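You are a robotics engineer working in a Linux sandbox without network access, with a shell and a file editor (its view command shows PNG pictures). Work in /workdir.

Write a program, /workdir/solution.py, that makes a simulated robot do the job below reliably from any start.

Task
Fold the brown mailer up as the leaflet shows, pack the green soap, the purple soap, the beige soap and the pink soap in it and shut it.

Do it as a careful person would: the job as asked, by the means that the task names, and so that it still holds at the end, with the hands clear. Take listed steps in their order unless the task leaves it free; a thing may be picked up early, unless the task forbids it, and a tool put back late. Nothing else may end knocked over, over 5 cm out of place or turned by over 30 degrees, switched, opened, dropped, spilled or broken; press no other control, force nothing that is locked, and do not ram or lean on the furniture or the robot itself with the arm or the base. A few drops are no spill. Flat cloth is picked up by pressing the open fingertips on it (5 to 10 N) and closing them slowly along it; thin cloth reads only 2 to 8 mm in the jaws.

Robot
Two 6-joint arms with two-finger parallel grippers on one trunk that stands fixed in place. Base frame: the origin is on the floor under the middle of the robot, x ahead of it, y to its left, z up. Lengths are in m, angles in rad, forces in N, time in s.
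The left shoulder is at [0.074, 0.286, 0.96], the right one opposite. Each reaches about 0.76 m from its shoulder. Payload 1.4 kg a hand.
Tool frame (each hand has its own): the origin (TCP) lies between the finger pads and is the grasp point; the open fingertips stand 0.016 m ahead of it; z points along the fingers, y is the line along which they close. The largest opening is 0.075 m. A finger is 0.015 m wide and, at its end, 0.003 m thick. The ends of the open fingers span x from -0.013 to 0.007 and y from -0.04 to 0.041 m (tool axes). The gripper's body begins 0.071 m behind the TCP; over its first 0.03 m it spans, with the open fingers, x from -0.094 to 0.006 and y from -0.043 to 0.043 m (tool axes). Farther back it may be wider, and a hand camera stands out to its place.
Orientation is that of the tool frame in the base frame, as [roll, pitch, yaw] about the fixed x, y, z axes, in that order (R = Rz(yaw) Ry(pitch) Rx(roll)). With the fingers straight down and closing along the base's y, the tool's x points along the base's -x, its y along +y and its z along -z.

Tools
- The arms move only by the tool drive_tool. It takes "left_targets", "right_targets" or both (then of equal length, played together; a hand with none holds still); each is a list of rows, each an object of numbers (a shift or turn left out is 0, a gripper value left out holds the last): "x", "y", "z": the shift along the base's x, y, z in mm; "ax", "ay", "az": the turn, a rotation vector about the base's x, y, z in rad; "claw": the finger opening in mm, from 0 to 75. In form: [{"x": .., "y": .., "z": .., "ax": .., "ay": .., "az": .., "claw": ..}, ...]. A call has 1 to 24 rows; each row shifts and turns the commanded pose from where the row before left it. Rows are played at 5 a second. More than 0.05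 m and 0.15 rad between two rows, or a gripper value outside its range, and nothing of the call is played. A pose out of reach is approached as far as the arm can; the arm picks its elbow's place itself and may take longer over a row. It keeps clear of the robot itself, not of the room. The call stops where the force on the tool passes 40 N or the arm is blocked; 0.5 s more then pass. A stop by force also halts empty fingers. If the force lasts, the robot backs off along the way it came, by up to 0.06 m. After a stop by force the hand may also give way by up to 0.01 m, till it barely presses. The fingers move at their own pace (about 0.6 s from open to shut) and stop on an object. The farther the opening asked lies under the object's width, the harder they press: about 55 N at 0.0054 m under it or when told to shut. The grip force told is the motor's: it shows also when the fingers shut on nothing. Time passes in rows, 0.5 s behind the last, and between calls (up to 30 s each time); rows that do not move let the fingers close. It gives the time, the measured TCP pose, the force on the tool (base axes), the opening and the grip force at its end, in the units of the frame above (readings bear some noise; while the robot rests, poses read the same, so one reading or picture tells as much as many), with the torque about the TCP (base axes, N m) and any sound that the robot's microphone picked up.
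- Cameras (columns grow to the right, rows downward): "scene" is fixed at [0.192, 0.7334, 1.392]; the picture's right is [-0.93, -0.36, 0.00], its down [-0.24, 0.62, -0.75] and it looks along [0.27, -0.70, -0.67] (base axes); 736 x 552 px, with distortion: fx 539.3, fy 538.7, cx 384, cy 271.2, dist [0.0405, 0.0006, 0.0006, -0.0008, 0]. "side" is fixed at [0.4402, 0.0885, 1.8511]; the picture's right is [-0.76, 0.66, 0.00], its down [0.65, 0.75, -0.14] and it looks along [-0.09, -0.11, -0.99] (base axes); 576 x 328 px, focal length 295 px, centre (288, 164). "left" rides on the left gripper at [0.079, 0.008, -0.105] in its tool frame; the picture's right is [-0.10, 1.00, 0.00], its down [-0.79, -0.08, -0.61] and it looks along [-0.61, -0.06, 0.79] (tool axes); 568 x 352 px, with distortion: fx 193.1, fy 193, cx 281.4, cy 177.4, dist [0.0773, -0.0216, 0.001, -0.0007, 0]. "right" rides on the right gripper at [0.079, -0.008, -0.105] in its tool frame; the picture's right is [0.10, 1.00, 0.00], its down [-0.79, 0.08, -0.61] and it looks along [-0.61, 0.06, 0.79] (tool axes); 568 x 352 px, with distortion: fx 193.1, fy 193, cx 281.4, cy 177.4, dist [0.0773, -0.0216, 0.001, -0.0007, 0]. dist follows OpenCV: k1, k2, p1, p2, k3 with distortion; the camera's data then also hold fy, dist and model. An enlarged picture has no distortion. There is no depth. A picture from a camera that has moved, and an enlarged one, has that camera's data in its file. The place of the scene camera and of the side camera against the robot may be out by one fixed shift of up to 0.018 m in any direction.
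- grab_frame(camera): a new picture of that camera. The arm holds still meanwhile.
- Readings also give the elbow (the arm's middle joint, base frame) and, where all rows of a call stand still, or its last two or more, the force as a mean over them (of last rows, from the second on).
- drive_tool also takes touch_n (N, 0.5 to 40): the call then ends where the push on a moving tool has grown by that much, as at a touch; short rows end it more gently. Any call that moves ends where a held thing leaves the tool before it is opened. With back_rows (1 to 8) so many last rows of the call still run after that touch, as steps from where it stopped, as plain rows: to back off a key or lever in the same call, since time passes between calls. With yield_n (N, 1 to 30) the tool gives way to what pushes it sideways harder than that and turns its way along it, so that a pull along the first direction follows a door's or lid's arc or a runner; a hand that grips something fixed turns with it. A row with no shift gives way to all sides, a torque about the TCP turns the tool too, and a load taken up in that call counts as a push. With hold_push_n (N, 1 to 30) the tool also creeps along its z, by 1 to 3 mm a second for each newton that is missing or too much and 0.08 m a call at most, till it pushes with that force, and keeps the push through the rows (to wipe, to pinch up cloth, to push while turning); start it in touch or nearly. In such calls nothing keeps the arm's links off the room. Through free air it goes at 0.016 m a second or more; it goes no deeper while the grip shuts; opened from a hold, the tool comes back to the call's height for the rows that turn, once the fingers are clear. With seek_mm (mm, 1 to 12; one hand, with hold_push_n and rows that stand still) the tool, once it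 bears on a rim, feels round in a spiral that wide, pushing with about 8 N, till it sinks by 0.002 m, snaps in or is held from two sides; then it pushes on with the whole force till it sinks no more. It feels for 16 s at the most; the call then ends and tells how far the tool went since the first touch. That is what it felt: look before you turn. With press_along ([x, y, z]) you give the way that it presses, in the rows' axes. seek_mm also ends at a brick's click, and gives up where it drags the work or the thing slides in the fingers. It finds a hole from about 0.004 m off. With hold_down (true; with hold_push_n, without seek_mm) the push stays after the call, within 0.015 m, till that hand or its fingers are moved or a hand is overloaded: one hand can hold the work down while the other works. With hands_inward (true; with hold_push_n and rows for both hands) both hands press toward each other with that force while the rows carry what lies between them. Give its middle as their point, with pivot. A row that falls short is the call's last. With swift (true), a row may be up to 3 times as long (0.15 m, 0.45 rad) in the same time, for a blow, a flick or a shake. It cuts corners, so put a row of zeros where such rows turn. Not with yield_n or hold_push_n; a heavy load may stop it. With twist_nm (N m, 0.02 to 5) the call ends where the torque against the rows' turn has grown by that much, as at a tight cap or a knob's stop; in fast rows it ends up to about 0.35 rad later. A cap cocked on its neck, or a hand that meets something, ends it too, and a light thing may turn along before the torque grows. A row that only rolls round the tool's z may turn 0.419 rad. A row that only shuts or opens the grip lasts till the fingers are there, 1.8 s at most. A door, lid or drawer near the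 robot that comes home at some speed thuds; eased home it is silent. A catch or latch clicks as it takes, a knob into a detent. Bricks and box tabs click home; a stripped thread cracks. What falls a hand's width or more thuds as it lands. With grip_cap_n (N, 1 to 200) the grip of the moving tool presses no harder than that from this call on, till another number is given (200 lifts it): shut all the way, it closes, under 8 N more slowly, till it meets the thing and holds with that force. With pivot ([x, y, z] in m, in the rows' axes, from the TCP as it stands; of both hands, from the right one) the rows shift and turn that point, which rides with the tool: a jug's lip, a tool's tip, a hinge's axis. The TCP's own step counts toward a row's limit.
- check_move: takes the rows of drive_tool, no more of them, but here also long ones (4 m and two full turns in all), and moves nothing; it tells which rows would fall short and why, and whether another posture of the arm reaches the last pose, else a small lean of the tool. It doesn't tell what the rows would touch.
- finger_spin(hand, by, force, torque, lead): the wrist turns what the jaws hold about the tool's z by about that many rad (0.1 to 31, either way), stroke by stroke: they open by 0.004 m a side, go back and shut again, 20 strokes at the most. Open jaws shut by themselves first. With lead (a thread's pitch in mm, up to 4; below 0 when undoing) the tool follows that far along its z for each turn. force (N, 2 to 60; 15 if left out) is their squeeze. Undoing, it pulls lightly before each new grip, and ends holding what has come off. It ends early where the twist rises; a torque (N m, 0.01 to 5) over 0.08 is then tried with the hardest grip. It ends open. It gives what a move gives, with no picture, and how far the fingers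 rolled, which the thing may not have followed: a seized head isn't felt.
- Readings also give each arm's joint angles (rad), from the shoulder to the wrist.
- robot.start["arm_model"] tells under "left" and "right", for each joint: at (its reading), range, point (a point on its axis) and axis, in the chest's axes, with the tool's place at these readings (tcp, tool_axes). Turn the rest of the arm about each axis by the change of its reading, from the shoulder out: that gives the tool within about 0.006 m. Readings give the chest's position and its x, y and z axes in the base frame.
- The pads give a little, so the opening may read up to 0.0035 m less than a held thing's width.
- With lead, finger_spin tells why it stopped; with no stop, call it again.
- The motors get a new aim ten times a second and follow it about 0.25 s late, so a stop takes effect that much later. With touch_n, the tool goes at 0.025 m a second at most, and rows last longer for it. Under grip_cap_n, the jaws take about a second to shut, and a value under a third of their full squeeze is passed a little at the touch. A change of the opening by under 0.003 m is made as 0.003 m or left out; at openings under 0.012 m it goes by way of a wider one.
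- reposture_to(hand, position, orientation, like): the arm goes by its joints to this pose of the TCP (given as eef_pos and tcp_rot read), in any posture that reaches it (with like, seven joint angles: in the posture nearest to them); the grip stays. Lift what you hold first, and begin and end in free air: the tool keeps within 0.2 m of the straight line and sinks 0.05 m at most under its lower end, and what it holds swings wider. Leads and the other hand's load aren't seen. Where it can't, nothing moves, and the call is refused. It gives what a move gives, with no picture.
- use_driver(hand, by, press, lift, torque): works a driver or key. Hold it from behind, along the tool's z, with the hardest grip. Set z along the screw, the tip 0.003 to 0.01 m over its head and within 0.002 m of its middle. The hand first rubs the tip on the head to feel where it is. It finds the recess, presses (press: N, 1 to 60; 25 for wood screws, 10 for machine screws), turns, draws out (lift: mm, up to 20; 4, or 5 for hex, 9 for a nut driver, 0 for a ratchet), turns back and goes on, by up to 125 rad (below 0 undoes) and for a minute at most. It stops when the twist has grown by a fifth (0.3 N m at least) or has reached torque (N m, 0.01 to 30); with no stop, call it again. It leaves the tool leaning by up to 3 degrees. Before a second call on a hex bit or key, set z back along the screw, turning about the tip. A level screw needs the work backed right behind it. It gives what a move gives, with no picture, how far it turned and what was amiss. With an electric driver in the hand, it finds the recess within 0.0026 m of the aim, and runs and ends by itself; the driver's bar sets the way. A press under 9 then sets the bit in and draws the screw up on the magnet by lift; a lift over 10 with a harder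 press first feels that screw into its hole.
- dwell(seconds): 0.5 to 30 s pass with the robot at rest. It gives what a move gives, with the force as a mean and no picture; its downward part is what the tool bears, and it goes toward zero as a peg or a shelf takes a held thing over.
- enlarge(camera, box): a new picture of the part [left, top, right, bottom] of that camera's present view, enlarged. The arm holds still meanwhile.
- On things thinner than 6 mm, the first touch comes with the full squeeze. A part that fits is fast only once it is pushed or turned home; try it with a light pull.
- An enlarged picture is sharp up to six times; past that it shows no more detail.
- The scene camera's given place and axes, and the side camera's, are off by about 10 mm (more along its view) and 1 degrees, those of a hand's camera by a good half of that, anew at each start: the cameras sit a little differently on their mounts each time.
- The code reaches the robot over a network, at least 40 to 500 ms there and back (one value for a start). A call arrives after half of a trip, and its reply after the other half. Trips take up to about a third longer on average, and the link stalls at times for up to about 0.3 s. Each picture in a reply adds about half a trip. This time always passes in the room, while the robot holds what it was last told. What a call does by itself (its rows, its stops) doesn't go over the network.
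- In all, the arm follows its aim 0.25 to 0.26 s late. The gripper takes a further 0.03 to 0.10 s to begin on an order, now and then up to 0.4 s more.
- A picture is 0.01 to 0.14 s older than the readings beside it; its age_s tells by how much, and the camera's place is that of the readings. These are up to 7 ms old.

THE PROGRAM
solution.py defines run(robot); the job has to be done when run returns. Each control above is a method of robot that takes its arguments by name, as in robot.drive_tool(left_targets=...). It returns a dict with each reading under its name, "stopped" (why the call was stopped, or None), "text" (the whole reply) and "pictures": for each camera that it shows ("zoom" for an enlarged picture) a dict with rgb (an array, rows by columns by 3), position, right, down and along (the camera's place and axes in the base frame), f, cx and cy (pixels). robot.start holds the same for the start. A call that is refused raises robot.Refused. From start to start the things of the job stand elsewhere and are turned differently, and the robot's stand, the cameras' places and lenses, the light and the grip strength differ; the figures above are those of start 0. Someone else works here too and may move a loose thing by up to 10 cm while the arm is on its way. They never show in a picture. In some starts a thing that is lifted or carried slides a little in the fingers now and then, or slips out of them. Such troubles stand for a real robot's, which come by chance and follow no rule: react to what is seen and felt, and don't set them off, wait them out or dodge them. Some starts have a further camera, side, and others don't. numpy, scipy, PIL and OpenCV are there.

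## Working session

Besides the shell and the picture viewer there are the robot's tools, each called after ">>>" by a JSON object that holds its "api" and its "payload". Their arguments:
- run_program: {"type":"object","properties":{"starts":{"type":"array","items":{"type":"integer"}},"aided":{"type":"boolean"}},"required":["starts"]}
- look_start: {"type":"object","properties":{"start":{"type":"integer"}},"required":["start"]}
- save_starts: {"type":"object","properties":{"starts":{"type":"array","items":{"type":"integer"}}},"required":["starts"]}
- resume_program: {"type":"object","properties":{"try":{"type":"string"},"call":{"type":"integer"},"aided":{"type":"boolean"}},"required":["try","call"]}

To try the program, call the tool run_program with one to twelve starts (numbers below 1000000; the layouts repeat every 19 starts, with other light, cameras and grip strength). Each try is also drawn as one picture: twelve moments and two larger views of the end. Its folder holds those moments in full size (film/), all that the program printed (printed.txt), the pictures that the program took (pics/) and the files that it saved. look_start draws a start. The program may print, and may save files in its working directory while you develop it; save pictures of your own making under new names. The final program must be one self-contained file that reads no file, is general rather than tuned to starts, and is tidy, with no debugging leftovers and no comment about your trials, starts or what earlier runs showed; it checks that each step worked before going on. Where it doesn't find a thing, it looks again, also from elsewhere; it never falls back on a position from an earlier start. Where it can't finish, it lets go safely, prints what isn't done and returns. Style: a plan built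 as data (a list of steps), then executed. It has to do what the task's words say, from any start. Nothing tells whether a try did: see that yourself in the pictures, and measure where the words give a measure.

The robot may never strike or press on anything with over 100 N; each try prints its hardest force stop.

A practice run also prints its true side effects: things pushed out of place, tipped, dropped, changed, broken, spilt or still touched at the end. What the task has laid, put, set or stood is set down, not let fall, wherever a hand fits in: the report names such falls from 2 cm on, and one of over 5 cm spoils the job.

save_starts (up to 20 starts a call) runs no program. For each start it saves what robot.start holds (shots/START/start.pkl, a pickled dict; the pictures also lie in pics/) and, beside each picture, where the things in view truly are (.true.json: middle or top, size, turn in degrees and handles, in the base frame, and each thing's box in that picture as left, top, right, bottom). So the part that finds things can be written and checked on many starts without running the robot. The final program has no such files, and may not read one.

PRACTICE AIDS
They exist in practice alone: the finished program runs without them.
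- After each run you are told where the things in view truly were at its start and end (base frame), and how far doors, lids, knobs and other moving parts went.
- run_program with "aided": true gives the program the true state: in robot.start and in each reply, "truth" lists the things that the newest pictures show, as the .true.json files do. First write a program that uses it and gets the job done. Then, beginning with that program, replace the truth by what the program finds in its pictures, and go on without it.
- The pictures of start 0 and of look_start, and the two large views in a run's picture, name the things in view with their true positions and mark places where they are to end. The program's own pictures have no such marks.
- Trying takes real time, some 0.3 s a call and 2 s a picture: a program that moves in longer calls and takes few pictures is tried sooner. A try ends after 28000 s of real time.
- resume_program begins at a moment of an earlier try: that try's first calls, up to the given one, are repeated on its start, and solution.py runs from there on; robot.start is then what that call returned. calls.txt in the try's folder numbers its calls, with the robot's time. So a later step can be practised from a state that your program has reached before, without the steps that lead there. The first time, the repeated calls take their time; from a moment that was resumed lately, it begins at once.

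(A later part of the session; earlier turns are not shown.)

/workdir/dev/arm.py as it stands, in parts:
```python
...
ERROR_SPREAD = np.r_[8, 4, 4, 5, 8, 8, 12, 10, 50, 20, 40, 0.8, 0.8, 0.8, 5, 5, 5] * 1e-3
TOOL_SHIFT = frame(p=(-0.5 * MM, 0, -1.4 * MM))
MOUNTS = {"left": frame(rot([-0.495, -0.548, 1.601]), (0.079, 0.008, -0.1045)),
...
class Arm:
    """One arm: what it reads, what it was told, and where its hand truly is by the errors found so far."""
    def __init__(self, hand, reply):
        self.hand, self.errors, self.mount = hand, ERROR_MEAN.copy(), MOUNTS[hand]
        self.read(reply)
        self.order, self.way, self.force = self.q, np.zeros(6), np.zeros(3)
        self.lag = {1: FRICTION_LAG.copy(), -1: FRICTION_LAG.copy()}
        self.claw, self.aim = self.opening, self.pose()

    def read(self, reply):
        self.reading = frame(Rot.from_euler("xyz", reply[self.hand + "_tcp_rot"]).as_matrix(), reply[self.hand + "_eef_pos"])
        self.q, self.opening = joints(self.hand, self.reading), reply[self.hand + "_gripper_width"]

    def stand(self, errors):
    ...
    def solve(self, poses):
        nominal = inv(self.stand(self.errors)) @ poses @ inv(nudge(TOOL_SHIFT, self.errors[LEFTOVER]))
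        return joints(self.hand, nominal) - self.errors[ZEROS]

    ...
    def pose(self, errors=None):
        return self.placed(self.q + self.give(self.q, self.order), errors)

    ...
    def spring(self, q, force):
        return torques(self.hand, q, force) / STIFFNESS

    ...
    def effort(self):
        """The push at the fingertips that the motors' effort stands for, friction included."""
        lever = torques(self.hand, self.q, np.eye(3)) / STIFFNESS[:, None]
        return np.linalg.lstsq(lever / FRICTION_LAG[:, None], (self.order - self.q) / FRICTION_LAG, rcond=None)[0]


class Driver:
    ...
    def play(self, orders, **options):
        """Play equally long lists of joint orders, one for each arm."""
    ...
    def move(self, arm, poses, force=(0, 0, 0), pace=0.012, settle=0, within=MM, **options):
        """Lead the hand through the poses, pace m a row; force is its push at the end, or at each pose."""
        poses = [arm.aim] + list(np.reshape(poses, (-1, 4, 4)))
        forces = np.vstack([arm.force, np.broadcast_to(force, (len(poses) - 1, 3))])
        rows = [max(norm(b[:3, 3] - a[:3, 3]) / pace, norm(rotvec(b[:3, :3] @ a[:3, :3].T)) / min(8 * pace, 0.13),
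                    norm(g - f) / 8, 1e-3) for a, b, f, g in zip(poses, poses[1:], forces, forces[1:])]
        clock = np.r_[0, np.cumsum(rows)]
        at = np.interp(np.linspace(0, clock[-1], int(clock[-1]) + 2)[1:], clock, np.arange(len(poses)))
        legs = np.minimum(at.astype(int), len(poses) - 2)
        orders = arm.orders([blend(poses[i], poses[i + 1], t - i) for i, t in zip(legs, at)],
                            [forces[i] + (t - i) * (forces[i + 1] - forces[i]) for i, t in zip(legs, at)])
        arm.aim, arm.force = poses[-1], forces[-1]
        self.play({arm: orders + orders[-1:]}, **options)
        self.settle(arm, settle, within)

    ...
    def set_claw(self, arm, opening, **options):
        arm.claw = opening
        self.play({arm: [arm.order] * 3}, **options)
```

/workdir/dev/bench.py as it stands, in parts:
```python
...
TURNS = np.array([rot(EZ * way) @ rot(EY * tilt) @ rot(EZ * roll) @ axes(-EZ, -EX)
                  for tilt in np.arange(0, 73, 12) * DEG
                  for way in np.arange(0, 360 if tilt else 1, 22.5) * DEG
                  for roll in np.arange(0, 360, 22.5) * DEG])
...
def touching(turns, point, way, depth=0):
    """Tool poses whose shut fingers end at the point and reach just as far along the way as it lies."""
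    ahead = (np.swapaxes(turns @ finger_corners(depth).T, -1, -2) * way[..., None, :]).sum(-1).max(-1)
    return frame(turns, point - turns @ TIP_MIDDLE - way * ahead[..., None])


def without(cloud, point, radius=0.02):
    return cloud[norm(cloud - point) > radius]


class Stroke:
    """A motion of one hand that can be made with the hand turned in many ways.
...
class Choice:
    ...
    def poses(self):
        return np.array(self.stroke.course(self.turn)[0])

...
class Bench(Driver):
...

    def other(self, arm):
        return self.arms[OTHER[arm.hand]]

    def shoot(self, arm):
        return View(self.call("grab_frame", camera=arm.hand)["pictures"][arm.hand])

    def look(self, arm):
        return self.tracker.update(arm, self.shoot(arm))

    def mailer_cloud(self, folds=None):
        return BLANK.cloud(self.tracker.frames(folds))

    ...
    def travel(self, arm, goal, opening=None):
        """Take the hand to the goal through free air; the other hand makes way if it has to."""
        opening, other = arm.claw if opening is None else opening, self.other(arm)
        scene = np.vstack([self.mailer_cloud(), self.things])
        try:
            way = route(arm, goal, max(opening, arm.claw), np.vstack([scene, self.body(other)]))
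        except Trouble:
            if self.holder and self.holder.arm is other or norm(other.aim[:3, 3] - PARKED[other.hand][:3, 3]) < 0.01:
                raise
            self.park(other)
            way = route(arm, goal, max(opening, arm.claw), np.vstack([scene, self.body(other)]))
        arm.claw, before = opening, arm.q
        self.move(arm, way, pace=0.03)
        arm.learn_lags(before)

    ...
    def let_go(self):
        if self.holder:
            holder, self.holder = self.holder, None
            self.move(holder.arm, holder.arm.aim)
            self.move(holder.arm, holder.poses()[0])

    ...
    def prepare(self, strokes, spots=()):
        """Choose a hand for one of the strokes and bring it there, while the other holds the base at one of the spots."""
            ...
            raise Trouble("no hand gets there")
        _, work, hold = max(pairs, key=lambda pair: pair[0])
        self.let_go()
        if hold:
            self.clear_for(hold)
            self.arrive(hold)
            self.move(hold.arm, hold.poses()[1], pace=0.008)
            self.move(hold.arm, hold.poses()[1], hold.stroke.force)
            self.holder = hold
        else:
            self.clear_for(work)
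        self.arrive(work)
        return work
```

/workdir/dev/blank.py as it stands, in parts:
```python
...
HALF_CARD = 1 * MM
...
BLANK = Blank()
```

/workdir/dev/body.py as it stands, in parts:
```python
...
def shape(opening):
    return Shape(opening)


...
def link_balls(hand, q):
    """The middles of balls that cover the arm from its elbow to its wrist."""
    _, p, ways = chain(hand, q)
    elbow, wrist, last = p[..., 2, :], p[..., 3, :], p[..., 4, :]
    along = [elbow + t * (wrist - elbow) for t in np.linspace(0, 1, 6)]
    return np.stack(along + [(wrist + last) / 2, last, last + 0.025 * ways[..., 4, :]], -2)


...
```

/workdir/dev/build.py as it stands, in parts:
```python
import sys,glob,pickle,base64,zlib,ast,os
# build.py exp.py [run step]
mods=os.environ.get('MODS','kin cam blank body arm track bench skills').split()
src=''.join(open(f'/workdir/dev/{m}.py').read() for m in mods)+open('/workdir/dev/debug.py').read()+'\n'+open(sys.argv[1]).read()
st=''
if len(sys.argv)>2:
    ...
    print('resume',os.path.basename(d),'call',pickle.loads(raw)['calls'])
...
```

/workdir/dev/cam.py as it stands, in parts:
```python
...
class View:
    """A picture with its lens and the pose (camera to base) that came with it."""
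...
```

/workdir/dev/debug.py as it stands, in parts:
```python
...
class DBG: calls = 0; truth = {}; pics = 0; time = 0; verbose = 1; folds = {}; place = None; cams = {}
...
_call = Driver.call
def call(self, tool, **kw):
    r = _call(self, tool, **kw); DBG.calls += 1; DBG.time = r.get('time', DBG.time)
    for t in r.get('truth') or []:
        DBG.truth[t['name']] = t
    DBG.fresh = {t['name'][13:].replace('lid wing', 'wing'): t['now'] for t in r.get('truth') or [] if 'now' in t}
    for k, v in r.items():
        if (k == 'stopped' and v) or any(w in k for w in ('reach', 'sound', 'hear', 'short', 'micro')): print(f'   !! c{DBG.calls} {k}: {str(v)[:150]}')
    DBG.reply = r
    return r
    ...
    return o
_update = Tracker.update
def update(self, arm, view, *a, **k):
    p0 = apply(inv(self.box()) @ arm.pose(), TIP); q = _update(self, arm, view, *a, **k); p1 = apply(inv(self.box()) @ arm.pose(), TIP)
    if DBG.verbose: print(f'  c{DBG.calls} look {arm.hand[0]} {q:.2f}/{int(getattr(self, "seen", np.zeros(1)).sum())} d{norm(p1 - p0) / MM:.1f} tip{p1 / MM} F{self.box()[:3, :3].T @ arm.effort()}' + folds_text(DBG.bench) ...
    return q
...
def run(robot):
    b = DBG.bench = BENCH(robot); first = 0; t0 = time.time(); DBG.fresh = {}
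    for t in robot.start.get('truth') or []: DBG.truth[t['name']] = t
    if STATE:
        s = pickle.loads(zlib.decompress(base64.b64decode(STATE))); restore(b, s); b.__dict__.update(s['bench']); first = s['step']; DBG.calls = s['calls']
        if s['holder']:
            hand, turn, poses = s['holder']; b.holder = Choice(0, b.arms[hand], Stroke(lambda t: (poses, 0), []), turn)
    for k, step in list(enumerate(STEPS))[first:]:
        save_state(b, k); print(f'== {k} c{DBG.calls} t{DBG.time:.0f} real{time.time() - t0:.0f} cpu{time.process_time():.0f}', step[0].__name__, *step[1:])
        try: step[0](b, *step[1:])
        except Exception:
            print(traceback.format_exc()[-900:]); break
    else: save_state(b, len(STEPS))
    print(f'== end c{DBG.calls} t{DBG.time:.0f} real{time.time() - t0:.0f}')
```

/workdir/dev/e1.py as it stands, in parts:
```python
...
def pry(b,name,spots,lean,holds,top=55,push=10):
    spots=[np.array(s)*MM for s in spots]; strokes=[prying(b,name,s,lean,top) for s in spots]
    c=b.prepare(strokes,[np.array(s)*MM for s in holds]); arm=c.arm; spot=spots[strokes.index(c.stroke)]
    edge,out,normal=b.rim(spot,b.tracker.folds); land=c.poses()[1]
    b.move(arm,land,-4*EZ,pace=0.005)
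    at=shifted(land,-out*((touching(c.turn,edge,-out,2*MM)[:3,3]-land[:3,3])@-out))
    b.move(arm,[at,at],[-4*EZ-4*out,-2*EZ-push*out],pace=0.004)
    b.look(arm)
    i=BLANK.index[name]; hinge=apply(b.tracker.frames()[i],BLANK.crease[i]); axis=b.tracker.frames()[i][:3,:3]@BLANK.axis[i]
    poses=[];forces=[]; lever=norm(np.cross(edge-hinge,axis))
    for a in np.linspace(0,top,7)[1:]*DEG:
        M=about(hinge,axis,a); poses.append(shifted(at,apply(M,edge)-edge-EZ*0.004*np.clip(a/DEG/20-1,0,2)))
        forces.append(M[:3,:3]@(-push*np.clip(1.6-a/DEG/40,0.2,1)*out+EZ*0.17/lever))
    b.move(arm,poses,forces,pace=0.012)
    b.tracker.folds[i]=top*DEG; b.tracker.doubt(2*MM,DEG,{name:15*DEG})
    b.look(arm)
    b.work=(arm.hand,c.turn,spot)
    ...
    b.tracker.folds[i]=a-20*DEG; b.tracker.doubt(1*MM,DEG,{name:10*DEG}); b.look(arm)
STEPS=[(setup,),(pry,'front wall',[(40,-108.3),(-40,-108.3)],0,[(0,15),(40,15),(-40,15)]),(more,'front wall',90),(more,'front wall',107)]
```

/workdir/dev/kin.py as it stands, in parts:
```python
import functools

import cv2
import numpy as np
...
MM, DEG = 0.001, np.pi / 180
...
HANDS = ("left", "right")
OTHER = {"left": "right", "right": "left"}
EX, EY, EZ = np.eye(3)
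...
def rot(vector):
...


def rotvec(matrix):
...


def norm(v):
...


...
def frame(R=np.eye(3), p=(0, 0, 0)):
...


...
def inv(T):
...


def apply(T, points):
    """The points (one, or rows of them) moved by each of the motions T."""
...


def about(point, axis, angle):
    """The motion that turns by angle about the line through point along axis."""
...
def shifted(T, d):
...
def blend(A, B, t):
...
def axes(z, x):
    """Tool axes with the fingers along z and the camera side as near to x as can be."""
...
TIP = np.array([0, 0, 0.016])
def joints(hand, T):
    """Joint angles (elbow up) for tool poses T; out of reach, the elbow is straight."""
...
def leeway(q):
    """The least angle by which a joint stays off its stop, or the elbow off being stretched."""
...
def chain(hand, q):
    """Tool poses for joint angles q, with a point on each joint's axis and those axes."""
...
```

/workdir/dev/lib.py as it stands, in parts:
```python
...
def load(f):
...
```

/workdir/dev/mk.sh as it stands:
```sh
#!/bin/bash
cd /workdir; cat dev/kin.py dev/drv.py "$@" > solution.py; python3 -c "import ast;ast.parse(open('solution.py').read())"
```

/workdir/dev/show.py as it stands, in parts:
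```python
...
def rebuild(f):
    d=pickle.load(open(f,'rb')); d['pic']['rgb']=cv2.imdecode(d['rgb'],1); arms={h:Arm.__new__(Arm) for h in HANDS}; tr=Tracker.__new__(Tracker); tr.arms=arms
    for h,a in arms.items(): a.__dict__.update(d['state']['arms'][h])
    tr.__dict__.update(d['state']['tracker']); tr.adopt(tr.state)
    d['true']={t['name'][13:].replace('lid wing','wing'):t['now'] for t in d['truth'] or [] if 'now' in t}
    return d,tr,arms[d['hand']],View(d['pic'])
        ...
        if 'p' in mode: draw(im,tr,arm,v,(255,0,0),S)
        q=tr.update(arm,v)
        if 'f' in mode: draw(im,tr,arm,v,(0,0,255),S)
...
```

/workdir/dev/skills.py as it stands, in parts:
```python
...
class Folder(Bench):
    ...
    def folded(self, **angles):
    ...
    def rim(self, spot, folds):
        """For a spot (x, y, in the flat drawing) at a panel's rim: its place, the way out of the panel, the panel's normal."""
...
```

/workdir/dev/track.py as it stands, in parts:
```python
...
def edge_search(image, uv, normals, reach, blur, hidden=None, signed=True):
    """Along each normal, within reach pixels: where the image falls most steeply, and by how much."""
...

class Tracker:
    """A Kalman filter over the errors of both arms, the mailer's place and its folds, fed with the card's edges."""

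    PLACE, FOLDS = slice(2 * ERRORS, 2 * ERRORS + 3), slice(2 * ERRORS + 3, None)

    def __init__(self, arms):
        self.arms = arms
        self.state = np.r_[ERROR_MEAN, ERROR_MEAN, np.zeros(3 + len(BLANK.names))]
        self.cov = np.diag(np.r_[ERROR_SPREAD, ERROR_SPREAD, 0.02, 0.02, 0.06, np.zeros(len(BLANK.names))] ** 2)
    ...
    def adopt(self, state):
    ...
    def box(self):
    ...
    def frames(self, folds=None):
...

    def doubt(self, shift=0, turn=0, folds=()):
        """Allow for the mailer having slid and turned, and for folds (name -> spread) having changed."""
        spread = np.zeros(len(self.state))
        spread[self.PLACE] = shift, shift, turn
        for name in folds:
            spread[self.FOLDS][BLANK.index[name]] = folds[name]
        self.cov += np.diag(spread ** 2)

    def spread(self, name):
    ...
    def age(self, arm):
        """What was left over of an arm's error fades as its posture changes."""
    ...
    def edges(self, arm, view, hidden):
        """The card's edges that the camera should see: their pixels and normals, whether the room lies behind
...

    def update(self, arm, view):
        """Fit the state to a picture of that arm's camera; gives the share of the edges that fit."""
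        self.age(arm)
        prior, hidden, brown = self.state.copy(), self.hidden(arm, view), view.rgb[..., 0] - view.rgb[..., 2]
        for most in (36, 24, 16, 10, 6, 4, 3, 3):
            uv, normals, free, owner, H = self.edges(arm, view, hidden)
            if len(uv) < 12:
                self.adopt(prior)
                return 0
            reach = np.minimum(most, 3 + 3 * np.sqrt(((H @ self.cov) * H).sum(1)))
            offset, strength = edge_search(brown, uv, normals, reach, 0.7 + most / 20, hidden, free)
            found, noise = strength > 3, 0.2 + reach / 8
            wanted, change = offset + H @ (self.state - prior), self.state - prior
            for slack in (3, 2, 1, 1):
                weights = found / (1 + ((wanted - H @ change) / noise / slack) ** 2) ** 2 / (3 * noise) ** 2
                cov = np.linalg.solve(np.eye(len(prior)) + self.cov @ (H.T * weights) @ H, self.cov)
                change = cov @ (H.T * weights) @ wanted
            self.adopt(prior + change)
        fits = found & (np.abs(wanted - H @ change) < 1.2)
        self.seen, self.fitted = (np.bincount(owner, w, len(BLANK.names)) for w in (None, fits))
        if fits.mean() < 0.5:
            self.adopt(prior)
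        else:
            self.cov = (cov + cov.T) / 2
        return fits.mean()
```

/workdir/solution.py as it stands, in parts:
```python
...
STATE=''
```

View /tmp/m.png

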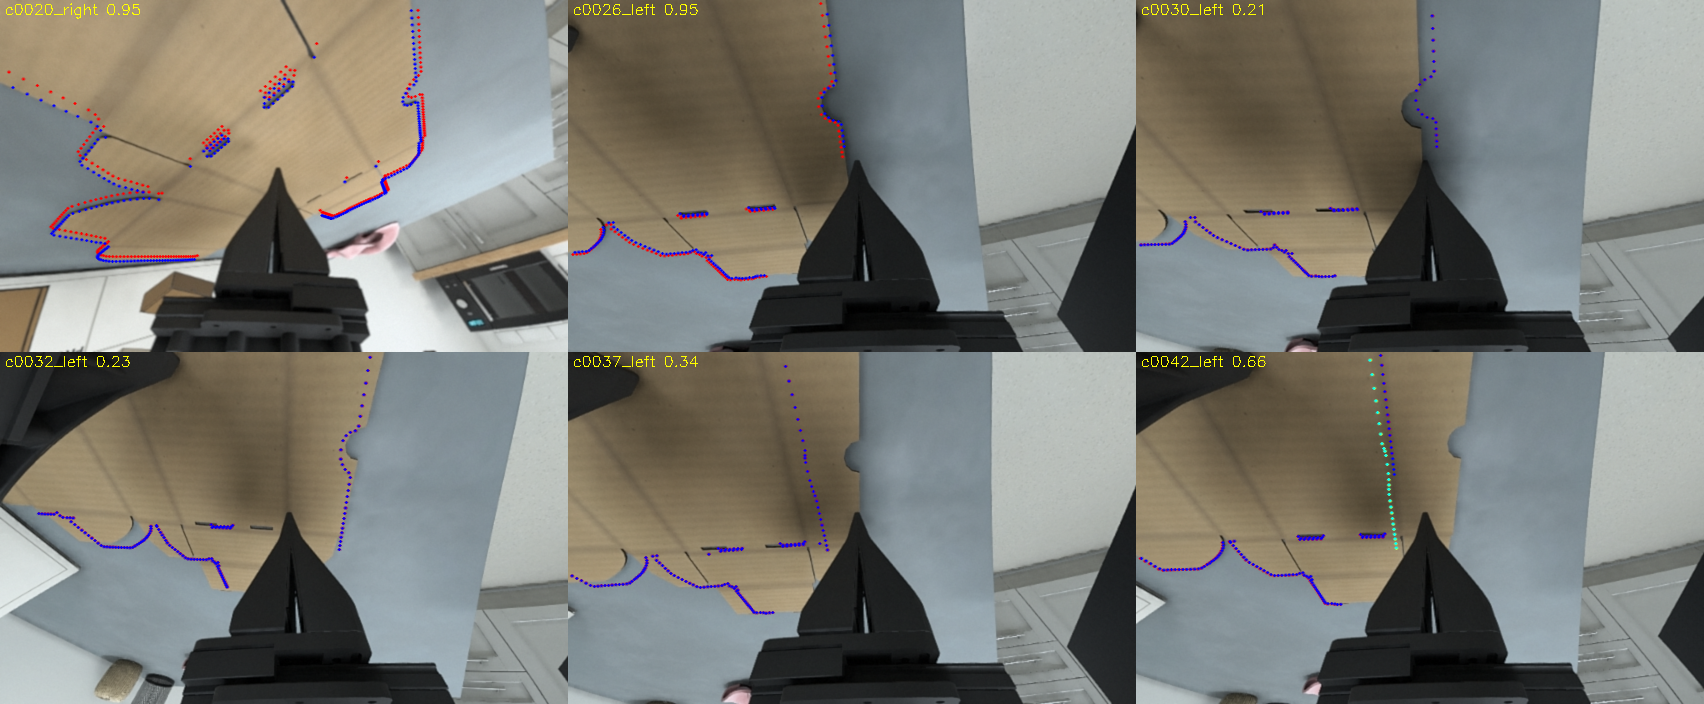

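```bash
cd /workdir; python3 - <<'EOF'
import re
s=open('dev/track.py').read()
a=s.index('    def update(self')
s=s[:a]+'''    def fit(self, arm, view, hidden, prior, prior_cov):
        """The state that suits the picture, from this prior on, with the edges seen and those that fit, by panel."""
        self.adopt(prior)
        brown = view.rgb[..., 0] - view.rgb[..., 2]
        for most in (36, 24, 16, 10, 6, 4, 3, 3):
            uv, normals, free, owner, H = self.edges(arm, view, hidden)
            if len(uv) < 12:
                return Fit(prior, prior_cov, np.zeros(len(self.folds)), np.zeros(len(self.folds)))
            reach = np.minimum(most, 3 + 3 * np.sqrt(((H @ prior_cov) * H).sum(1)))
            offset, strength = edge_search(brown, uv, normals, reach, 0.7 + most / 20, hidden, free)
            found, noise = strength > 3, 0.2 + reach / 8
            wanted, change = offset + H @ (self.state - prior), self.state - prior
            for slack in (3, 2, 1, 1):
                weights = found / (1 + ((wanted - H @ change) / noise / slack) ** 2) ** 2 / (3 * noise) ** 2
                cov = np.linalg.solve(np.eye(len(prior)) + prior_cov @ (H.T * weights) @ H, prior_cov)
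                change = cov @ (H.T * weights) @ wanted
            self.adopt(prior + change)
        fits = found & (np.abs(wanted - H @ change) < 1.2)
        return Fit(self.state, (cov + cov.T) / 2, *(np.bincount(owner, w, len(self.folds)) for w in (None, fits)))

    def update(self, arm, view, guesses=({},)):
        """Take in a picture of that arm's camera, starting from each guess at the folds; gives the best fit."""
        self.age(arm)
        state, hidden, fits = self.state, self.hidden(arm, view), []
        for slid in (0, 1):
            for guess in guesses:
                prior, cov = state.copy(), self.cov + slid * self.spreads(8 * MM, 3 * DEG)
                for name, angle in guess.items():
                    prior[self.FOLDS][BLANK.index[name]] = angle
                fits.append(self.fit(arm, view, hidden, prior, cov))
            best = max(fits, key=Fit.worth)
            if best.share() > 0.8:
                break
        self.adopt(best.state if best.share() > 0.5 else state)
        self.cov = best.cov if best.share() > 0.5 else self.cov
        return best
'''
s=s.replace('''    def doubt(self, shift=0, turn=0, folds=()):
        """Allow for the mailer having slid and turned, and for folds (name -> spread) having changed."""
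        spread = np.zeros(len(self.state))
        spread[self.PLACE] = shift, shift, turn
        for name in folds:
            spread[self.FOLDS][BLANK.index[name]] = folds[name]
        self.cov += np.diag(spread ** 2)
''','''    def spreads(self, shift, turn, folds=()):
        spread = np.zeros(len(self.state))
        spread[self.PLACE] = shift, shift, turn
        for name in folds:
            spread[self.FOLDS][BLANK.index[name]] = folds[name]
        return np.diag(spread ** 2)

    def doubt(self, shift=0, turn=0, folds=()):
        """Allow for the mailer having slid and turned, and for folds (name -> spread) having changed."""
        self.cov = self.cov + self.spreads(shift, turn, folds)
''')
s=s.replace('''class Tracker:''','''class Fit(NamedTuple):
    state: np.ndarray
    cov: np.ndarray
    seen: np.ndarray
    fitted: np.ndarray

    def share(self):
        return self.fitted.sum() / max(self.seen.sum(), 20)

    def worth(self):
        return self.fitted.sum() - 0.5 * self.seen.sum()


class Tracker:''')
open('dev/track.py','w').write(s)
s=open('dev/kin.py').read().replace('import functools\n','import functools\nfrom typing import NamedTuple\n'); open('dev/kin.py','w').write(s)
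s=open('dev/arm.py').read()
s=s.replace('''        self.read(reply)
        self.order''','''        self.read(reply)
        self.told_mount = inv(self.reading) @ View(reply["pictures"][hand]).pose
        self.order''')
s=s.replace('''        self.reading = frame(Rot.from_euler("xyz", reply[self.hand + "_tcp_rot"]).as_matrix(), reply[self.hand + "_eef_pos"])
        self.q, self.opening = joints(self.hand, self.reading), reply[self.hand + "_gripper_width"]
''','''        self.opening = reply[self.hand + "_gripper_width"]
        self.reads(frame(Rot.from_euler("xyz", reply[self.hand + "_tcp_rot"]).as_matrix(), reply[self.hand + "_eef_pos"]))

    def reads(self, pose):
        self.reading, self.q = pose, joints(self.hand, pose)
''')
s=s.replace('''        orders = arm.orders([blend(poses[i], poses[i + 1], t - i) for i, t in zip(legs, at)],
                            [forces[i] + (t - i) * (forces[i + 1] - forces[i]) for i, t in zip(legs, at)])
        arm.aim, arm.force = poses[-1], forces[-1]
        self.play({arm: orders + orders[-1:]}, **options)
''','''        forces = [forces[i] + (t - i) * (forces[i + 1] - forces[i]) for i, t in zip(legs, at)]
        orders = {arm: arm.orders([blend(poses[i], poses[i + 1], t - i) for i, t in zip(legs, at)], forces)}
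        other = self.other(arm)
        if other.holds and np.any([arm.force, *forces]):
            orders[other] = [other.order + other.spring(other.q, -BRACING * (force - arm.force)) for force in forces]
        arm.aim, arm.force = poses[-1], forces[-1]
        self.play({arm: qs + qs[-1:] for arm, qs in orders.items()}, **options)
''')
s=s.replace('''    def call(self, tool''','''    def other(self, arm):
        return self.arms[OTHER[arm.hand]]

    def shoot(self, arm):
        view = View(self.call("grab_frame", camera=arm.hand)["pictures"][arm.hand])
        arm.reads(view.pose @ inv(arm.told_mount))
        return view

    def call(self, tool''')
s=s.replace("self.claw, self.aim = self.opening, self.pose()","self.claw, self.aim, self.holds = self.opening, self.pose(), False")
s=s.replace("TOOL_SHIFT =","BRACING = np.array([0.7, 0.7, 0])\nTOOL_SHIFT =")
open('dev/arm.py','w').write(s)
s=open('dev/bench.py').read()
a=s.index('    def other(self'); b=s.index('    def mailer_cloud')
s=s[:a]+'''    def look(self, arm, guesses=({},)):
        return self.tracker.update(arm, self.shoot(arm), guesses)

'''+s[b:]
s=s.replace("self.holder = hold\n","self.holder, hold.arm.holds = hold, True\n").replace("holder, self.holder = self.holder, None\n","holder, self.holder = self.holder, None\n            holder.arm.holds = False\n")
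s=s.replace("if self.holder and self.holder.arm is other or norm","if other.holds or norm")
open('dev/bench.py','w').write(s)
s=open('dev/debug.py').read()
s=s.replace('''{q:.2f}/{int(getattr(self, "seen", np.zeros(1)).sum())}''','''{q.share():.2f}/{int(q.seen.sum())}''')
s=s.replace('''_update = Tracker.update
def update(self, arm, view, *a, **k):
''','''_update = Tracker.update
def update(self, arm, view, *a, **k):
    if a and a[0] != ({},): pickle.dump(a[0], open(f'g{DBG.calls:04d}.pkl', 'wb'))
''')
open('dev/debug.py','w').write(s)
s=open('dev/show.py').read()
s=s.replace("q=tr.update(arm,v)","q=tr.update(arm,v,d['guess']).share()").replace("    d['true']=","    g=os.path.dirname(f)+'/g'+os.path.basename(f)[1:5]+'.pkl'; d['guess']=pickle.load(open(g,'rb')) if os.path.exists(g) else ({},)\n    d['true']=")
open('dev/show.py','w').write(s)
s=open('dev/e1.py').read()
s=s.replace('''{name:15*DEG})
    b.look(arm)''','''{name:15*DEG})
    b.look(arm,[{name:a*DEG} for a in (top,top/2,0)])''')
s=s.replace("[(40,-108.3),(-40,-108.3)],0,[(0,15),(40,15),(-40,15)]","[(22,-108.3),(-22,-108.3)],0,[(0,15),(0,0)]")
open('dev/e1.py','w').write(s)
EOF
python3 dev/build.py dev/e1.py
```

```text
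(no output)
```

>>> {"api": "run_program", "payload": {"starts": [11], "aided": true}}

```text
start 11: the program ran to its end; ended at 56 s after 43 calls; force stops 0; side effects: sampler is still touched; picture: runs/020_start11/film.png
truly, at the start (base frame, m): brown mailer middle [0.373, 0.154, 0.741], turned -109.0 degrees; green soap middle [0.428, -0.239, 0.754], turned 149.0 degrees; brown mailer inside top [0.377, 0.152, 0.742], turned -109.0 degrees; purple soap middle [0.358, -0.204, 0.754], turned 152.0 degrees; beige soap middle [0.396, -0.303, 0.754], turned 155.0 degrees; pink soap middle [0.326, -0.269, 0.754], turned 158.0 degrees; green soap tray middle [0.377, -0.254, 0.745], turned 154.0 degrees; brown mailer right front ear middle [0.261, 0.077, 0.741], turned to -0.0 degrees (shut 90.0, open 0.0); brown mailer right wall top middle [0.327, 0.019, 0.741], turned to 0.0 degrees (shut 90.0, open 0.0); brown mailer right inner wall middle [0.318, -0.008, 0.741], turned to 0.0 degrees (shut 90.0, open 0.0); brown mailer right outer wall middle [0.337, 0.046, 0.741], turned to -0.0 degrees (shut 90.0, open 0.0); brown mailer right back ear middle [0.415, 0.024, 0.741], turned to 0.0 degrees (shut 90.0, open 0.0); brown mailer front wall middle [0.295, 0.18, 0.741], turned to 0.0 degrees (shut 90.0, open 0.0); brown mailer back wall middle [0.451, 0.127, 0.741], turned to -0.0 degrees (shut 90.0, open 0.0); brown mailer right lid wing middle [0.498, 0.009, 0.741], turned to 0.0 degrees (shut 90.0, open 0.0); brown mailer left front ear middle [0.332, 0.283, 0.741], turned to -0.0 degrees (shut 90.0, open 0.0)
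truly, at the end (base frame, m): brown mailer middle [0.374, 0.153, 0.741], turned -109.0 degrees; green soap middle [0.428, -0.239, 0.754], turned 149.0 degrees; brown mailer inside top [0.378, 0.152, 0.742], turned -109.0 degrees; purple soap middle [0.358, -0.204, 0.754], turned 152.0 degrees; beige soap middle [0.396, -0.303, 0.754], turned 155.0 degrees; pink soap middle [0.326, -0.269, 0.754], turned 158.0 degrees; brown mailer front wall middle [0.297, 0.18, 0.741], turned to 0.0 degrees (shut 90.0, open 0.0); brown mailer back wall middle [0.452, 0.126, 0.741], turned to 0.0 degrees (shut 90.0, open 0.0); brown mailer left front ear middle [0.333, 0.282, 0.741], turned to 0.0 degrees (shut 90.0, open 0.0); brown mailer right outer wall middle [0.337, 0.046, 0.741], turned to 0.0 degrees (shut 90.0, open 0.0); brown mailer left outer wall middle [0.411, 0.26, 0.741], turned to 0.0 degrees (shut 90.0, open 0.0); brown mailer right back ear middle [0.415, 0.024, 0.741], turned to 0.0 degrees (shut 90.0, open 0.0); brown mailer right front ear middle [0.262, 0.077, 0.741], turned to 0.0 degrees (shut 90.0, open 0.0); brown mailer right wall top middle [0.328, 0.018, 0.741], turned to -0.0 degrees (shut 90.0, open 0.0); brown mailer left back ear middle [0.487, 0.229, 0.741], turned to 0.1 degrees (shut 90.0, open 0.0); brown mailer left wall top middle [0.421, 0.288, 0.741], turned to 0.0 degrees (shut 90.0, open 0.0)
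truly, parts that move: brown mailer right front ear turns from 90 (shut) to 0 (open) degrees: -0 at the start, -0 to -0 on the way, 0 at the end; brown mailer right wall top turns from 90 (shut) to 0 (open) degrees: 0 at the start, 0 to 0 on the way, -0 at the end; brown mailer right inner wall turns from 90 (shut) to 0 (open) degrees: 0 at the start, 0 to 0 on the way, 0 at the end; brown mailer right outer wall turns from 90 (shut) to 0 (open) degrees: -0 at the start, -0 to -0 on the way, 0 at the end; brown mailer right back ear turns from 90 (shut) to 0 (open) degrees: 0 at the start, 0 to 0 on the way, 0 at the end; brown mailer front wall turns from 90 (shut) to 0 (open) degrees: 0 at the start, 0 to 0 on the way, 0 at the end; brown mailer back wall turns from 90 (shut) to 0 (open) degrees: -0 at the start, -0 to -0 on the way, 0 at the end; brown mailer right lid wing turns from 90 (shut) to 0 (open) degrees: 0 at the start, 0 to 0 on the way, 0 at the end
== 0 c0 t0 real0 cpu0 setup
  c17 look l 0.91/236 d4.1 tip[-94.6  -1.8 169.7] F[ 0.6 -0.8  0. ] M(373, 154, 741, -109, 0) est[ 373.8  154.4 -109.2]
  c18 look r 0.98/215 d6.3 tip[357.8 154.  170.8] F[-0.1  0.7 -0.4]
== 1 c18 t17 real18 cpu1 pry front wall [(22, -108.3), (-22, -108.3)] 0 [(0, 15), (0, 0)]
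  c18 arrive r s2.9 z[-5 -2 -8] x[ 8 -4 -4]
  c20 look r 0.89/215 d6.8 tip[ 9.8 -6.9 26.2] F[-1.1 -0.  -0. ]
  c24 arrive l s5.1 z[  0   0 -10] x[10  0  0]
  c26 look l 0.96/118 d1.2 tip[ -22.2 -118.    12.2] F[ 1.7  1.2 -2.8]
  c31 look l 0.92/111 d0.5 tip[ -23.4 -110.1   -0.6] F[ 2.6 11.4 -8.7] M(374, 153, 741, -109, 0) est[ 377.6  154.6 -108.5]
  c33 look l 0.99/93 d1.8 tip[-25.7 -50.2  43.9] F[ 2.   0.4 -3.9]
== 2 c33 t40 real56 cpu3 more front wall 90
  c36 look l 0.61/66 d0.3 tip[-24.2 -52.4  46.8] F[ 1.2 -0.9 -6.5] fw=90~10(0)
  c38 look l 0.74/114 d0.5 tip[-23.3 -92.8  30.8] F[-0.2  0.7  2.7] fw=70~14(0)
== 3 c38 t49 real71 cpu3 more front wall 107
  c41 look l 0.38/76 d0.0 tip[-23.  -39.8  44.8] F[ 1.3 -1.  -6.4] fw=107~17(0)
  c43 look l 0.56/126 d0.3 tip[-23.4 -80.1  38.1] F[-1.3  0.5  1.9] fw=92~2(0)
== end c43 t55 real84
```

```bash
cd /workdir; cat > dev/e2.py <<'EOF'
exec_src=None
BENCH=Folder
def setup(b): pass
def prying(b,name,spot,lean,top=55):
    def course(turns):
        edge,out,normal=b.rim(spot,b.tracker.folds)
        land=touching(turns,edge-HALF_CARD*EZ+5*MM*out,-EZ)
        poses=[shifted(land,0.015*EZ),land]
        z=turns[...,2]; along=np.cross(out,EZ)
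        tilt=np.arctan2(-z@out,-z[...,2])
        merit=3*np.abs(turns[...,1]@out)-3*np.abs(z@along)-np.abs(tilt-lean*DEG)/(8*DEG)
        return poses,merit
    states=[b.folded(**{name:a*DEG}) for a in (0,0)]
    return Stroke(course,[without(b.mailer_cloud(f),b.rim(spot,f)[0]) for f in states])
def prep(b):
    c=b.prepare([prying(b,'front wall',np.array([-22,-108.3])*MM,0)],[(0,0.0)]); b.work=(c.arm.hand,c.turn)
def trial(b,lean,push,top,pace,down=-2,roll=0):
    name='front wall'; spot=np.array([-22,-108.3])*MM; arm=b.arms[b.work[0]]; DBG.verbose=0
    i=BLANK.index[name]; b.tracker.folds[i]=0
    edge,out,normal=b.rim(spot,b.tracker.folds); turn=rot(np.cross(EZ,out)*lean*DEG)@rot(EZ*roll*DEG)@b.work[1]
    at=touching(turn,edge+HALF_CARD*EZ*0,-out,1*MM); at=shifted(at,EZ*(touching(turn,edge-HALF_CARD*EZ,-EZ)[2,3]-at[2,3])); land=shifted(at,4*MM*out)
    b.move(arm,shifted(land,0.01*EZ+2*MM*out),settle=1)
    b.move(arm,land,-2*EZ,pace=0.005)
    b.move(arm,[at,at],[-2*EZ-4*out,down*EZ-push*out],pace=0.004)
    L=lambda:f'{apply(inv(b.tracker.box())@arm.pose(),TIP)/MM}{b.tracker.box()[:3,:3].T@arm.effort()}'
    o=L()
    hinge=apply(b.tracker.frames()[i],BLANK.crease[i]); axis=b.tracker.frames()[i][:3,:3]@BLANK.axis[i]
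    poses=[];forces=[]; lever=norm(np.cross(edge-hinge,axis))
    for a in np.linspace(0,top,4)[1:]*DEG:
        M=about(hinge,axis,a); poses.append(shifted(at,apply(M,edge)-edge))
        forces.append(M[:3,:3]@(-push*out+EZ*0.17/lever*min(1,a/DEG/20)))
    b.move(arm,poses,forces,pace=pace)
    o+=' > '+L(); b.shoot(arm); o+=f" {DBG.fresh.get(name)}"; b.call('dwell',seconds=2); b.shoot(arm); o+=f" {DBG.fresh.get(name)}"
    b.move(arm,shifted(arm.aim,0.012*out)); b.tracker.doubt(2*MM,DEG); b.look(arm)
    print('   ',o,DBG.fresh.get(name))
STEPS=[(setup,),(prep,)]+[(trial,*a) for a in [(0,10,14,0.012),(0,15,14,0.012),(0,10,14,0.003),(10,10,14,0.012),(20,10,14,0.012),(-10,10,14,0.012),(0,6,14,0.012),(10,15,14,0.005,0),(0,10,14,0.012,-2,30),(30,10,14,0.012),(45,10,14,0.012)]]
EOF
python3 dev/build.py dev/e2.py 020 1
```

```text
resume 020_start11 call 18
```

>>> {"api": "resume_program", "payload": {"try": "020_start11", "call": 18, "aided": true}}

```text
start 11: the program crashed; ended at 19 s after 0 calls; force stops 0; side effects: none; picture: runs/021_start11/film.png
truly, at the start (base frame, m): brown mailer middle [0.373, 0.154, 0.741], turned -109.0 degrees; green soap middle [0.428, -0.239, 0.754], turned 149.0 degrees; brown mailer inside top [0.377, 0.152, 0.742], turned -109.0 degrees; purple soap middle [0.358, -0.204, 0.754], turned 152.0 degrees; beige soap middle [0.396, -0.303, 0.754], turned 155.0 degrees; pink soap middle [0.326, -0.269, 0.754], turned 158.0 degrees; green soap tray middle [0.377, -0.254, 0.745], turned 154.0 degrees; brown mailer right front ear middle [0.261, 0.077, 0.741], turned to -0.0 degrees (shut 90.0, open 0.0); brown mailer right wall top middle [0.327, 0.019, 0.741], turned to 0.0 degrees (shut 90.0, open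 0.0); brown mailer right inner wall middle [0.318, -0.008, 0.741], turned to 0.0 degrees (shut 90.0, open 0.0); brown mailer right outer wall middle [0.337, 0.046, 0.741], turned to -0.0 degrees (shut 90.0, open 0.0); brown mailer right back ear middle [0.415, 0.024, 0.741], turned to 0.0 degrees (shut 90.0, open 0.0); brown mailer front wall middle [0.295, 0.18, 0.741], turned to 0.0 degrees (shut 90.0, open 0.0); brown mailer back wall middle [0.451, 0.127, 0.741], turned to -0.0 degrees (shut 90.0, open 0.0); brown mailer right lid wing middle [0.498, 0.009, 0.741], turned to 0.0 degrees (shut 90.0, open 0.0); brown mailer left front ear middle [0.332, 0.283, 0.741], turned to -0.0 degrees (shut 90.0, open 0.0)
truly, at the end (base frame, m): brown mailer middle [0.373, 0.154, 0.741], turned -109.0 degrees; green soap middle [0.428, -0.239, 0.754], turned 149.0 degrees; brown mailer inside top [0.377, 0.152, 0.742], turned -109.0 degrees; purple soap middle [0.358, -0.204, 0.754], turned 152.0 degrees; beige soap middle [0.396, -0.303, 0.754], turned 155.0 degrees; pink soap middle [0.326, -0.269, 0.754], turned 158.0 degrees; green soap tray middle [0.377, -0.254, 0.745], turned 154.0 degrees; brown mailer left outer wall middle [0.41, 0.261, 0.741], turned to -0.0 degrees (shut 90.0, open 0.0); brown mailer left wall top middle [0.419, 0.288, 0.741], turned to 0.0 degrees (shut 90.0, open 0.0); brown mailer left inner wall middle [0.428, 0.316, 0.741], turned to 0.0 degrees (shut 90.0, open 0.0); brown mailer left front ear middle [0.332, 0.283, 0.741], turned to -0.0 degrees (shut 90.0, open 0.0); brown mailer left back ear middle [0.485, 0.23, 0.741], turned to 0.0 degrees (shut 90.0, open 0.0); brown mailer front wall middle [0.295, 0.18, 0.741], turned to 0.0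 degrees (shut 90.0, open 0.0); brown mailer back wall middle [0.451, 0.127, 0.741], turned to -0.0 degrees (shut 90.0, open 0.0); brown mailer left lid wing middle [0.561, 0.191, 0.741], turned to 0.0 degrees (shut 90.0, open 0.0); brown mailer lid middle [0.528, 0.101, 0.741], turned to -0.0 degrees (shut 90.0, open 0.0)
truly, parts that move: brown mailer right front ear turns from 90 (shut) to 0 (open) degrees: -0 at the start, -0 to -0 on the way, -0 at the end; brown mailer right wall top turns from 90 (shut) to 0 (open) degrees: 0 at the start, 0 to 0 on the way, 0 at the end; brown mailer right inner wall turns from 90 (shut) to 0 (open) degrees: 0 at the start, 0 to 0 on the way, 0 at the end; brown mailer right outer wall turns from 90 (shut) to 0 (open) degrees: -0 at the start, -0 to -0 on the way, -0 at the end; brown mailer right back ear turns from 90 (shut) to 0 (open) degrees: 0 at the start, 0 to 0 on the way, 0 at the end; brown mailer front wall turns from 90 (shut) to 0 (open) degrees: 0 at the start, 0 to 0 on the way, 0 at the end; brown mailer back wall turns from 90 (shut) to 0 (open) degrees: -0 at the start, -0 to -0 on the way, -0 at the end; brown mailer right lid wing turns from 90 (shut) to 0 (open) degrees: 0 at the start, 0 to 0 on the way, 0 at the end
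Traceback (most recent call last):
  File "solution.py", line 1132, in run
    b = DBG.bench = BENCH(robot); first = 0; t0 = time.time(); DBG.fresh = {}
                    ~~~~~^^^^^^^
  File "solution.py", line 875, in __init__
    super().__init__(robot)
    ~~~~~~~~~~~~~~~~^^^^^^^
  File "solution.py", line 554, in __init__
    self.arms = {hand: Arm(hand, robot.start) for hand in HANDS}
                       ~~~^^^^^^^^^^^^^^^^^^^
  File "solution.py", line 476, in __init__
    self.told_mount = inv(self.reading) @ View(reply["pictures"][hand]).pose
                                               ~~~~~~~~~~~~~~~~~^^^^^^
KeyError: 'left'
```

```bash
cd /workdir; python3 - <<'EOF'
s=open('dev/debug.py').read()
s=s.replace("    b = DBG.bench = BENCH(robot); first","""    if STATE:
        b = BENCH.__new__(BENCH); b.robot = robot; b.arms = {h: Arm.__new__(Arm) for h in HANDS}; b.tracker = Tracker.__new__(Tracker); b.tracker.arms = b.arms; b.holder = None
    else: b = BENCH(robot)
    DBG.bench = b; first""")
open('dev/debug.py','w').write(s)
EOF
python3 dev/build.py dev/e2.py 020 1
```

```text
resume 020_start11 call 18
```

>>> {"api": "resume_program", "payload": {"try": "020_start11", "call": 18, "aided": true}}

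```text
start 11: the program ran to its end; ended at 52 s after 25 calls; force stops 1, the hardest at 49 N; side effects: sampler is still touched; picture: runs/022_start11/film.png
truly, at the start (base frame, m): brown mailer middle [0.373, 0.154, 0.741], turned -109.0 degrees; green soap middle [0.428, -0.239, 0.754], turned 149.0 degrees; brown mailer inside top [0.377, 0.152, 0.742], turned -109.0 degrees; purple soap middle [0.358, -0.204, 0.754], turned 152.0 degrees; beige soap middle [0.396, -0.303, 0.754], turned 155.0 degrees; pink soap middle [0.326, -0.269, 0.754], turned 158.0 degrees; green soap tray middle [0.377, -0.254, 0.745], turned 154.0 degrees; brown mailer right front ear middle [0.261, 0.077, 0.741], turned to -0.0 degrees (shut 90.0, open 0.0); brown mailer right wall top middle [0.327, 0.019, 0.741], turned to 0.0 degrees (shut 90.0, open 0.0); brown mailer right inner wall middle [0.318, -0.008, 0.741], turned to 0.0 degrees (shut 90.0, open 0.0); brown mailer right outer wall middle [0.337, 0.046, 0.741], turned to -0.0 degrees (shut 90.0, open 0.0); brown mailer right back ear middle [0.415, 0.024, 0.741], turned to 0.0 degrees (shut 90.0, open 0.0); brown mailer front wall middle [0.295, 0.18, 0.741], turned to 0.0 degrees (shut 90.0, open 0.0); brown mailer back wall middle [0.451, 0.127, 0.741], turned to -0.0 degrees (shut 90.0, open 0.0); brown mailer right lid wing middle [0.498, 0.009, 0.741], turned to 0.0 degrees (shut 90.0, open 0.0); brown mailer left front ear middle [0.332, 0.283, 0.741], turned to -0.0 degrees (shut 90.0, open 0.0)
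truly, at the end (base frame, m): brown mailer middle [0.374, 0.153, 0.741], turned -109.0 degrees; green soap middle [0.428, -0.239, 0.754], turned 149.0 degrees; brown mailer inside top [0.378, 0.152, 0.742], turned -109.0 degrees; purple soap middle [0.358, -0.204, 0.754], turned 152.0 degrees; beige soap middle [0.396, -0.303, 0.754], turned 155.0 degrees; pink soap middle [0.326, -0.269, 0.754], turned 158.0 degrees; brown mailer front wall middle [0.296, 0.18, 0.741], turned to 0.1 degrees (shut 90.0, open 0.0); brown mailer back wall middle [0.452, 0.126, 0.741], turned to 0.0 degrees (shut 90.0, open 0.0); brown mailer right outer wall middle [0.337, 0.046, 0.741], turned to 0.0 degrees (shut 90.0, open 0.0); brown mailer left front ear middle [0.333, 0.282, 0.741], turned to 0.0 degrees (shut 90.0, open 0.0); brown mailer right front ear middle [0.262, 0.077, 0.741], turned to 0.0 degrees (shut 90.0, open 0.0); brown mailer right back ear middle [0.415, 0.024, 0.741], turned to 0.0 degrees (shut 90.0, open 0.0); brown mailer right wall top middle [0.327, 0.018, 0.741], turned to 0.0 degrees (shut 90.0, open 0.0); brown mailer left outer wall middle [0.411, 0.26, 0.741], turned to 0.0 degrees (shut 90.0, open 0.0); brown mailer left back ear middle [0.486, 0.23, 0.741], turned to 0.0 degrees (shut 90.0, open 0.0); brown mailer right inner wall middle [0.318, -0.009, 0.741], turned to -0.0 degrees (shut 90.0, open 0.0)
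truly, parts that move: brown mailer right front ear turns from 90 (shut) to 0 (open) degrees: -0 at the start, -0 to -0 on the way, 0 at the end; brown mailer right wall top turns from 90 (shut) to 0 (open) degrees: 0 at the start, 0 to 0 on the way, 0 at the end; brown mailer right inner wall turns from 90 (shut) to 0 (open) degrees: 0 at the start, 0 to 0 on the way, -0 at the end; brown mailer right outer wall turns from 90 (shut) to 0 (open) degrees: -0 at the start, -0 to -0 on the way, 0 at the end; brown mailer right back ear turns from 90 (shut) to 0 (open) degrees: 0 at the start, 0 to 0 on the way, 0 at the end; brown mailer front wall turns from 90 (shut) to 0 (open) degrees: 0 at the start, 0 to 12 on the way, 0.1 at the end; brown mailer back wall turns from 90 (shut) to 0 (open) degrees: -0 at the start, -0 to -0 on the way, 0 at the end; brown mailer right lid wing turns from 90 (shut) to 0 (open) degrees: 0 at the start, 0 to 0 on the way, 0 at the end
== 1 c18 t0 real0 cpu0 prep
  c18 arrive r s3.0 z[-4  2 -9] x[ 8 -3 -4]
   !! c19 right hand out of reach, approached as far as the arm can: row 15 (row 15: the arm would meet the other arm; short by 0.013 m and 0.035 rad)
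  c20 look r 0.92/263 d7.7 tip[13.9 -2.8 32.4] F[-3.   0.5 -5.2] M(373, 154, 741, -109, 0) est[ 379.3  153.8 -108.7]
   !! c21 right hand out of reach, approached as far as the arm can: row 1 (row 1: the arm would meet the other arm; short by 0.006 m and 0.052 rad)
   !! c22 right hand out of reach, approached as far as the arm can: row 1 (row 1: the arm would meet the other arm; short by 0.011 m and 0.017 rad)
  c24 arrive l s5.1 z[  0   0 -10] x[10  0  0]
  c26 look l 0.95/102 d0.9 tip[ -23.  -117.3   12.6] F[  3.4   1.2 -10.1]
== 2 c28 t34 real25 cpu1 trial 0 10 14 0.012
   !! c32 left hand out of reach, approached as far as the arm can: row 2 (row 2: the arm would meet the other arm; short by 0.013 m and 0.035 rad)
   !! c32 right hand out of reach, approached as far as the arm can: row 2 (row 2: the arm would meet the other arm; short by 0.007 m and 0.017 rad)
    [ -23.  -112.5   -1.3][ 2.5 11.6 -7.9] > [ -23.  -110.8    9.2][0.  9.5 5.5] 11.7 12.0 0.1
== 3 c38 t46 real53 cpu2 trial 0 15 14 0.012
   !! c41 stopped: stopped in row 4 (left hand): the force on the tool passed its limit at 49 N (the readings are from after the stop); the commanded pose is now the mea
Traceback (most recent call last):
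  File "solution.py", line 1143, in run
    try: step[0](b, *step[1:])
         ~~~~~~~^^^^^^^^^^^^^^
  File "solution.py", line 1171, in trial
    b.move(arm,land,-2*EZ,pace=0.005)
    ~~~~~~^^^^^^^^^^^^^^^^^^^^^^^^^^^
  File "solution.py", line 614, in move
    self.play({arm: qs + qs[-1:] for arm, qs in orders.items()}, **options)
    ~~~~~~~~~^^^^^^^^^^^^^^^^^^^^^^^^^^^^^^^^^^^^^^^^^^^^^^^^^^^^^^^^^^^^^^
  File "solution.py", line 597, in play
    raise Trouble("the move was stopped: " + reply["stopped"])
<run_path>.Trouble: the move was stopped: stopped in row 4 (left hand): the force on the tool passed its limit at 49 N (the readings are from after the stop); the commanded pose is now the measured one

== end c43 t52 real64
```

```bash
cd /workdir; cat > dev/e3.py <<'EOF'
import re
BENCH=Folder
def probe(b):
    L,R=b.arms['left'],b.arms['right']; rnd=np.random.default_rng(1); out=[]
    def rows(arm,Ts):
        c=chain(arm.hand,arm.order)[0]; o=[]
        for T in Ts:
            o.append(dict(zip(('x','y','z','ax','ay','az'),map(float,[*(T[:3,3]-c[:3,3])*1e3,*rotvec(T[:3,:3]@c[:3,:3].T)])))); c=T
        return o
    def jump(arm,T):
        b.call('reposture_to',hand=arm.hand,position=T[:3,3].tolist(),orientation=Rot.from_matrix(T[:3,:3]).as_euler('xyz').tolist()); arm.order=joints(arm.hand,T)
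    jump(R,frame(axes(-EZ,-EX),(0.33,-0.35,0.9)))
    for w in (0,0,0,0,0,75):
        while 1:
            T=frame(TURNS[rnd.integers(900)],(0.36,0.08,0.85))
            if leeway(joints('left',T))>0.15 and T[1,2]<0.2: break
        jump(L,T); b.set_claw(L,w*MM); b.set_claw(R,w*MM); n=0
        while n<30:
            t=TURNS[rnd.integers(1100)]; end=T[:3,3]+rnd.normal(0,0.06,3)*[1,0.3,0.6]
            Ts=frame(t,end+np.linspace(0.3,-0.05,117)[:,None]*-EY); q=joints('right',Ts)
            d=np.array([cKDTree(apply(T,shape(w).skin)).query(apply(x,shape(w).skin[::3]))[0].min() for x in Ts[::4]])
            dl=norm(link_balls('right',q[::4])[:,:,None]-link_balls('left',L.order)).min((1,2))-0.09
            hit=np.nonzero(np.minimum(d,dl)<0.008)[0]
            if not len(hit) or hit[0]<7: continue
            k=hit[0]*4; idx=np.r_[k-28,np.arange(k-21,k+1)]
            if leeway(q[idx]).min()<0.1: continue
            try: txt=b.call('check_move',right_targets=rows(R,Ts[idx]))['text']
            except Exception as e: txt=str(e)
            m=re.search(r'\(row (\d+): ([^;]*);',txt); n+=1
            out.append((w,L.order,L.q,q[idx],int(m.group(1))-1 if m else None,m.group(2) if m else txt))
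    pickle.dump(out,open('probe.pkl','wb')); print(txt[:400])
STEPS=[(probe,)]
EOF
python3 dev/build.py dev/e3.py
```

```text
(no output)
```

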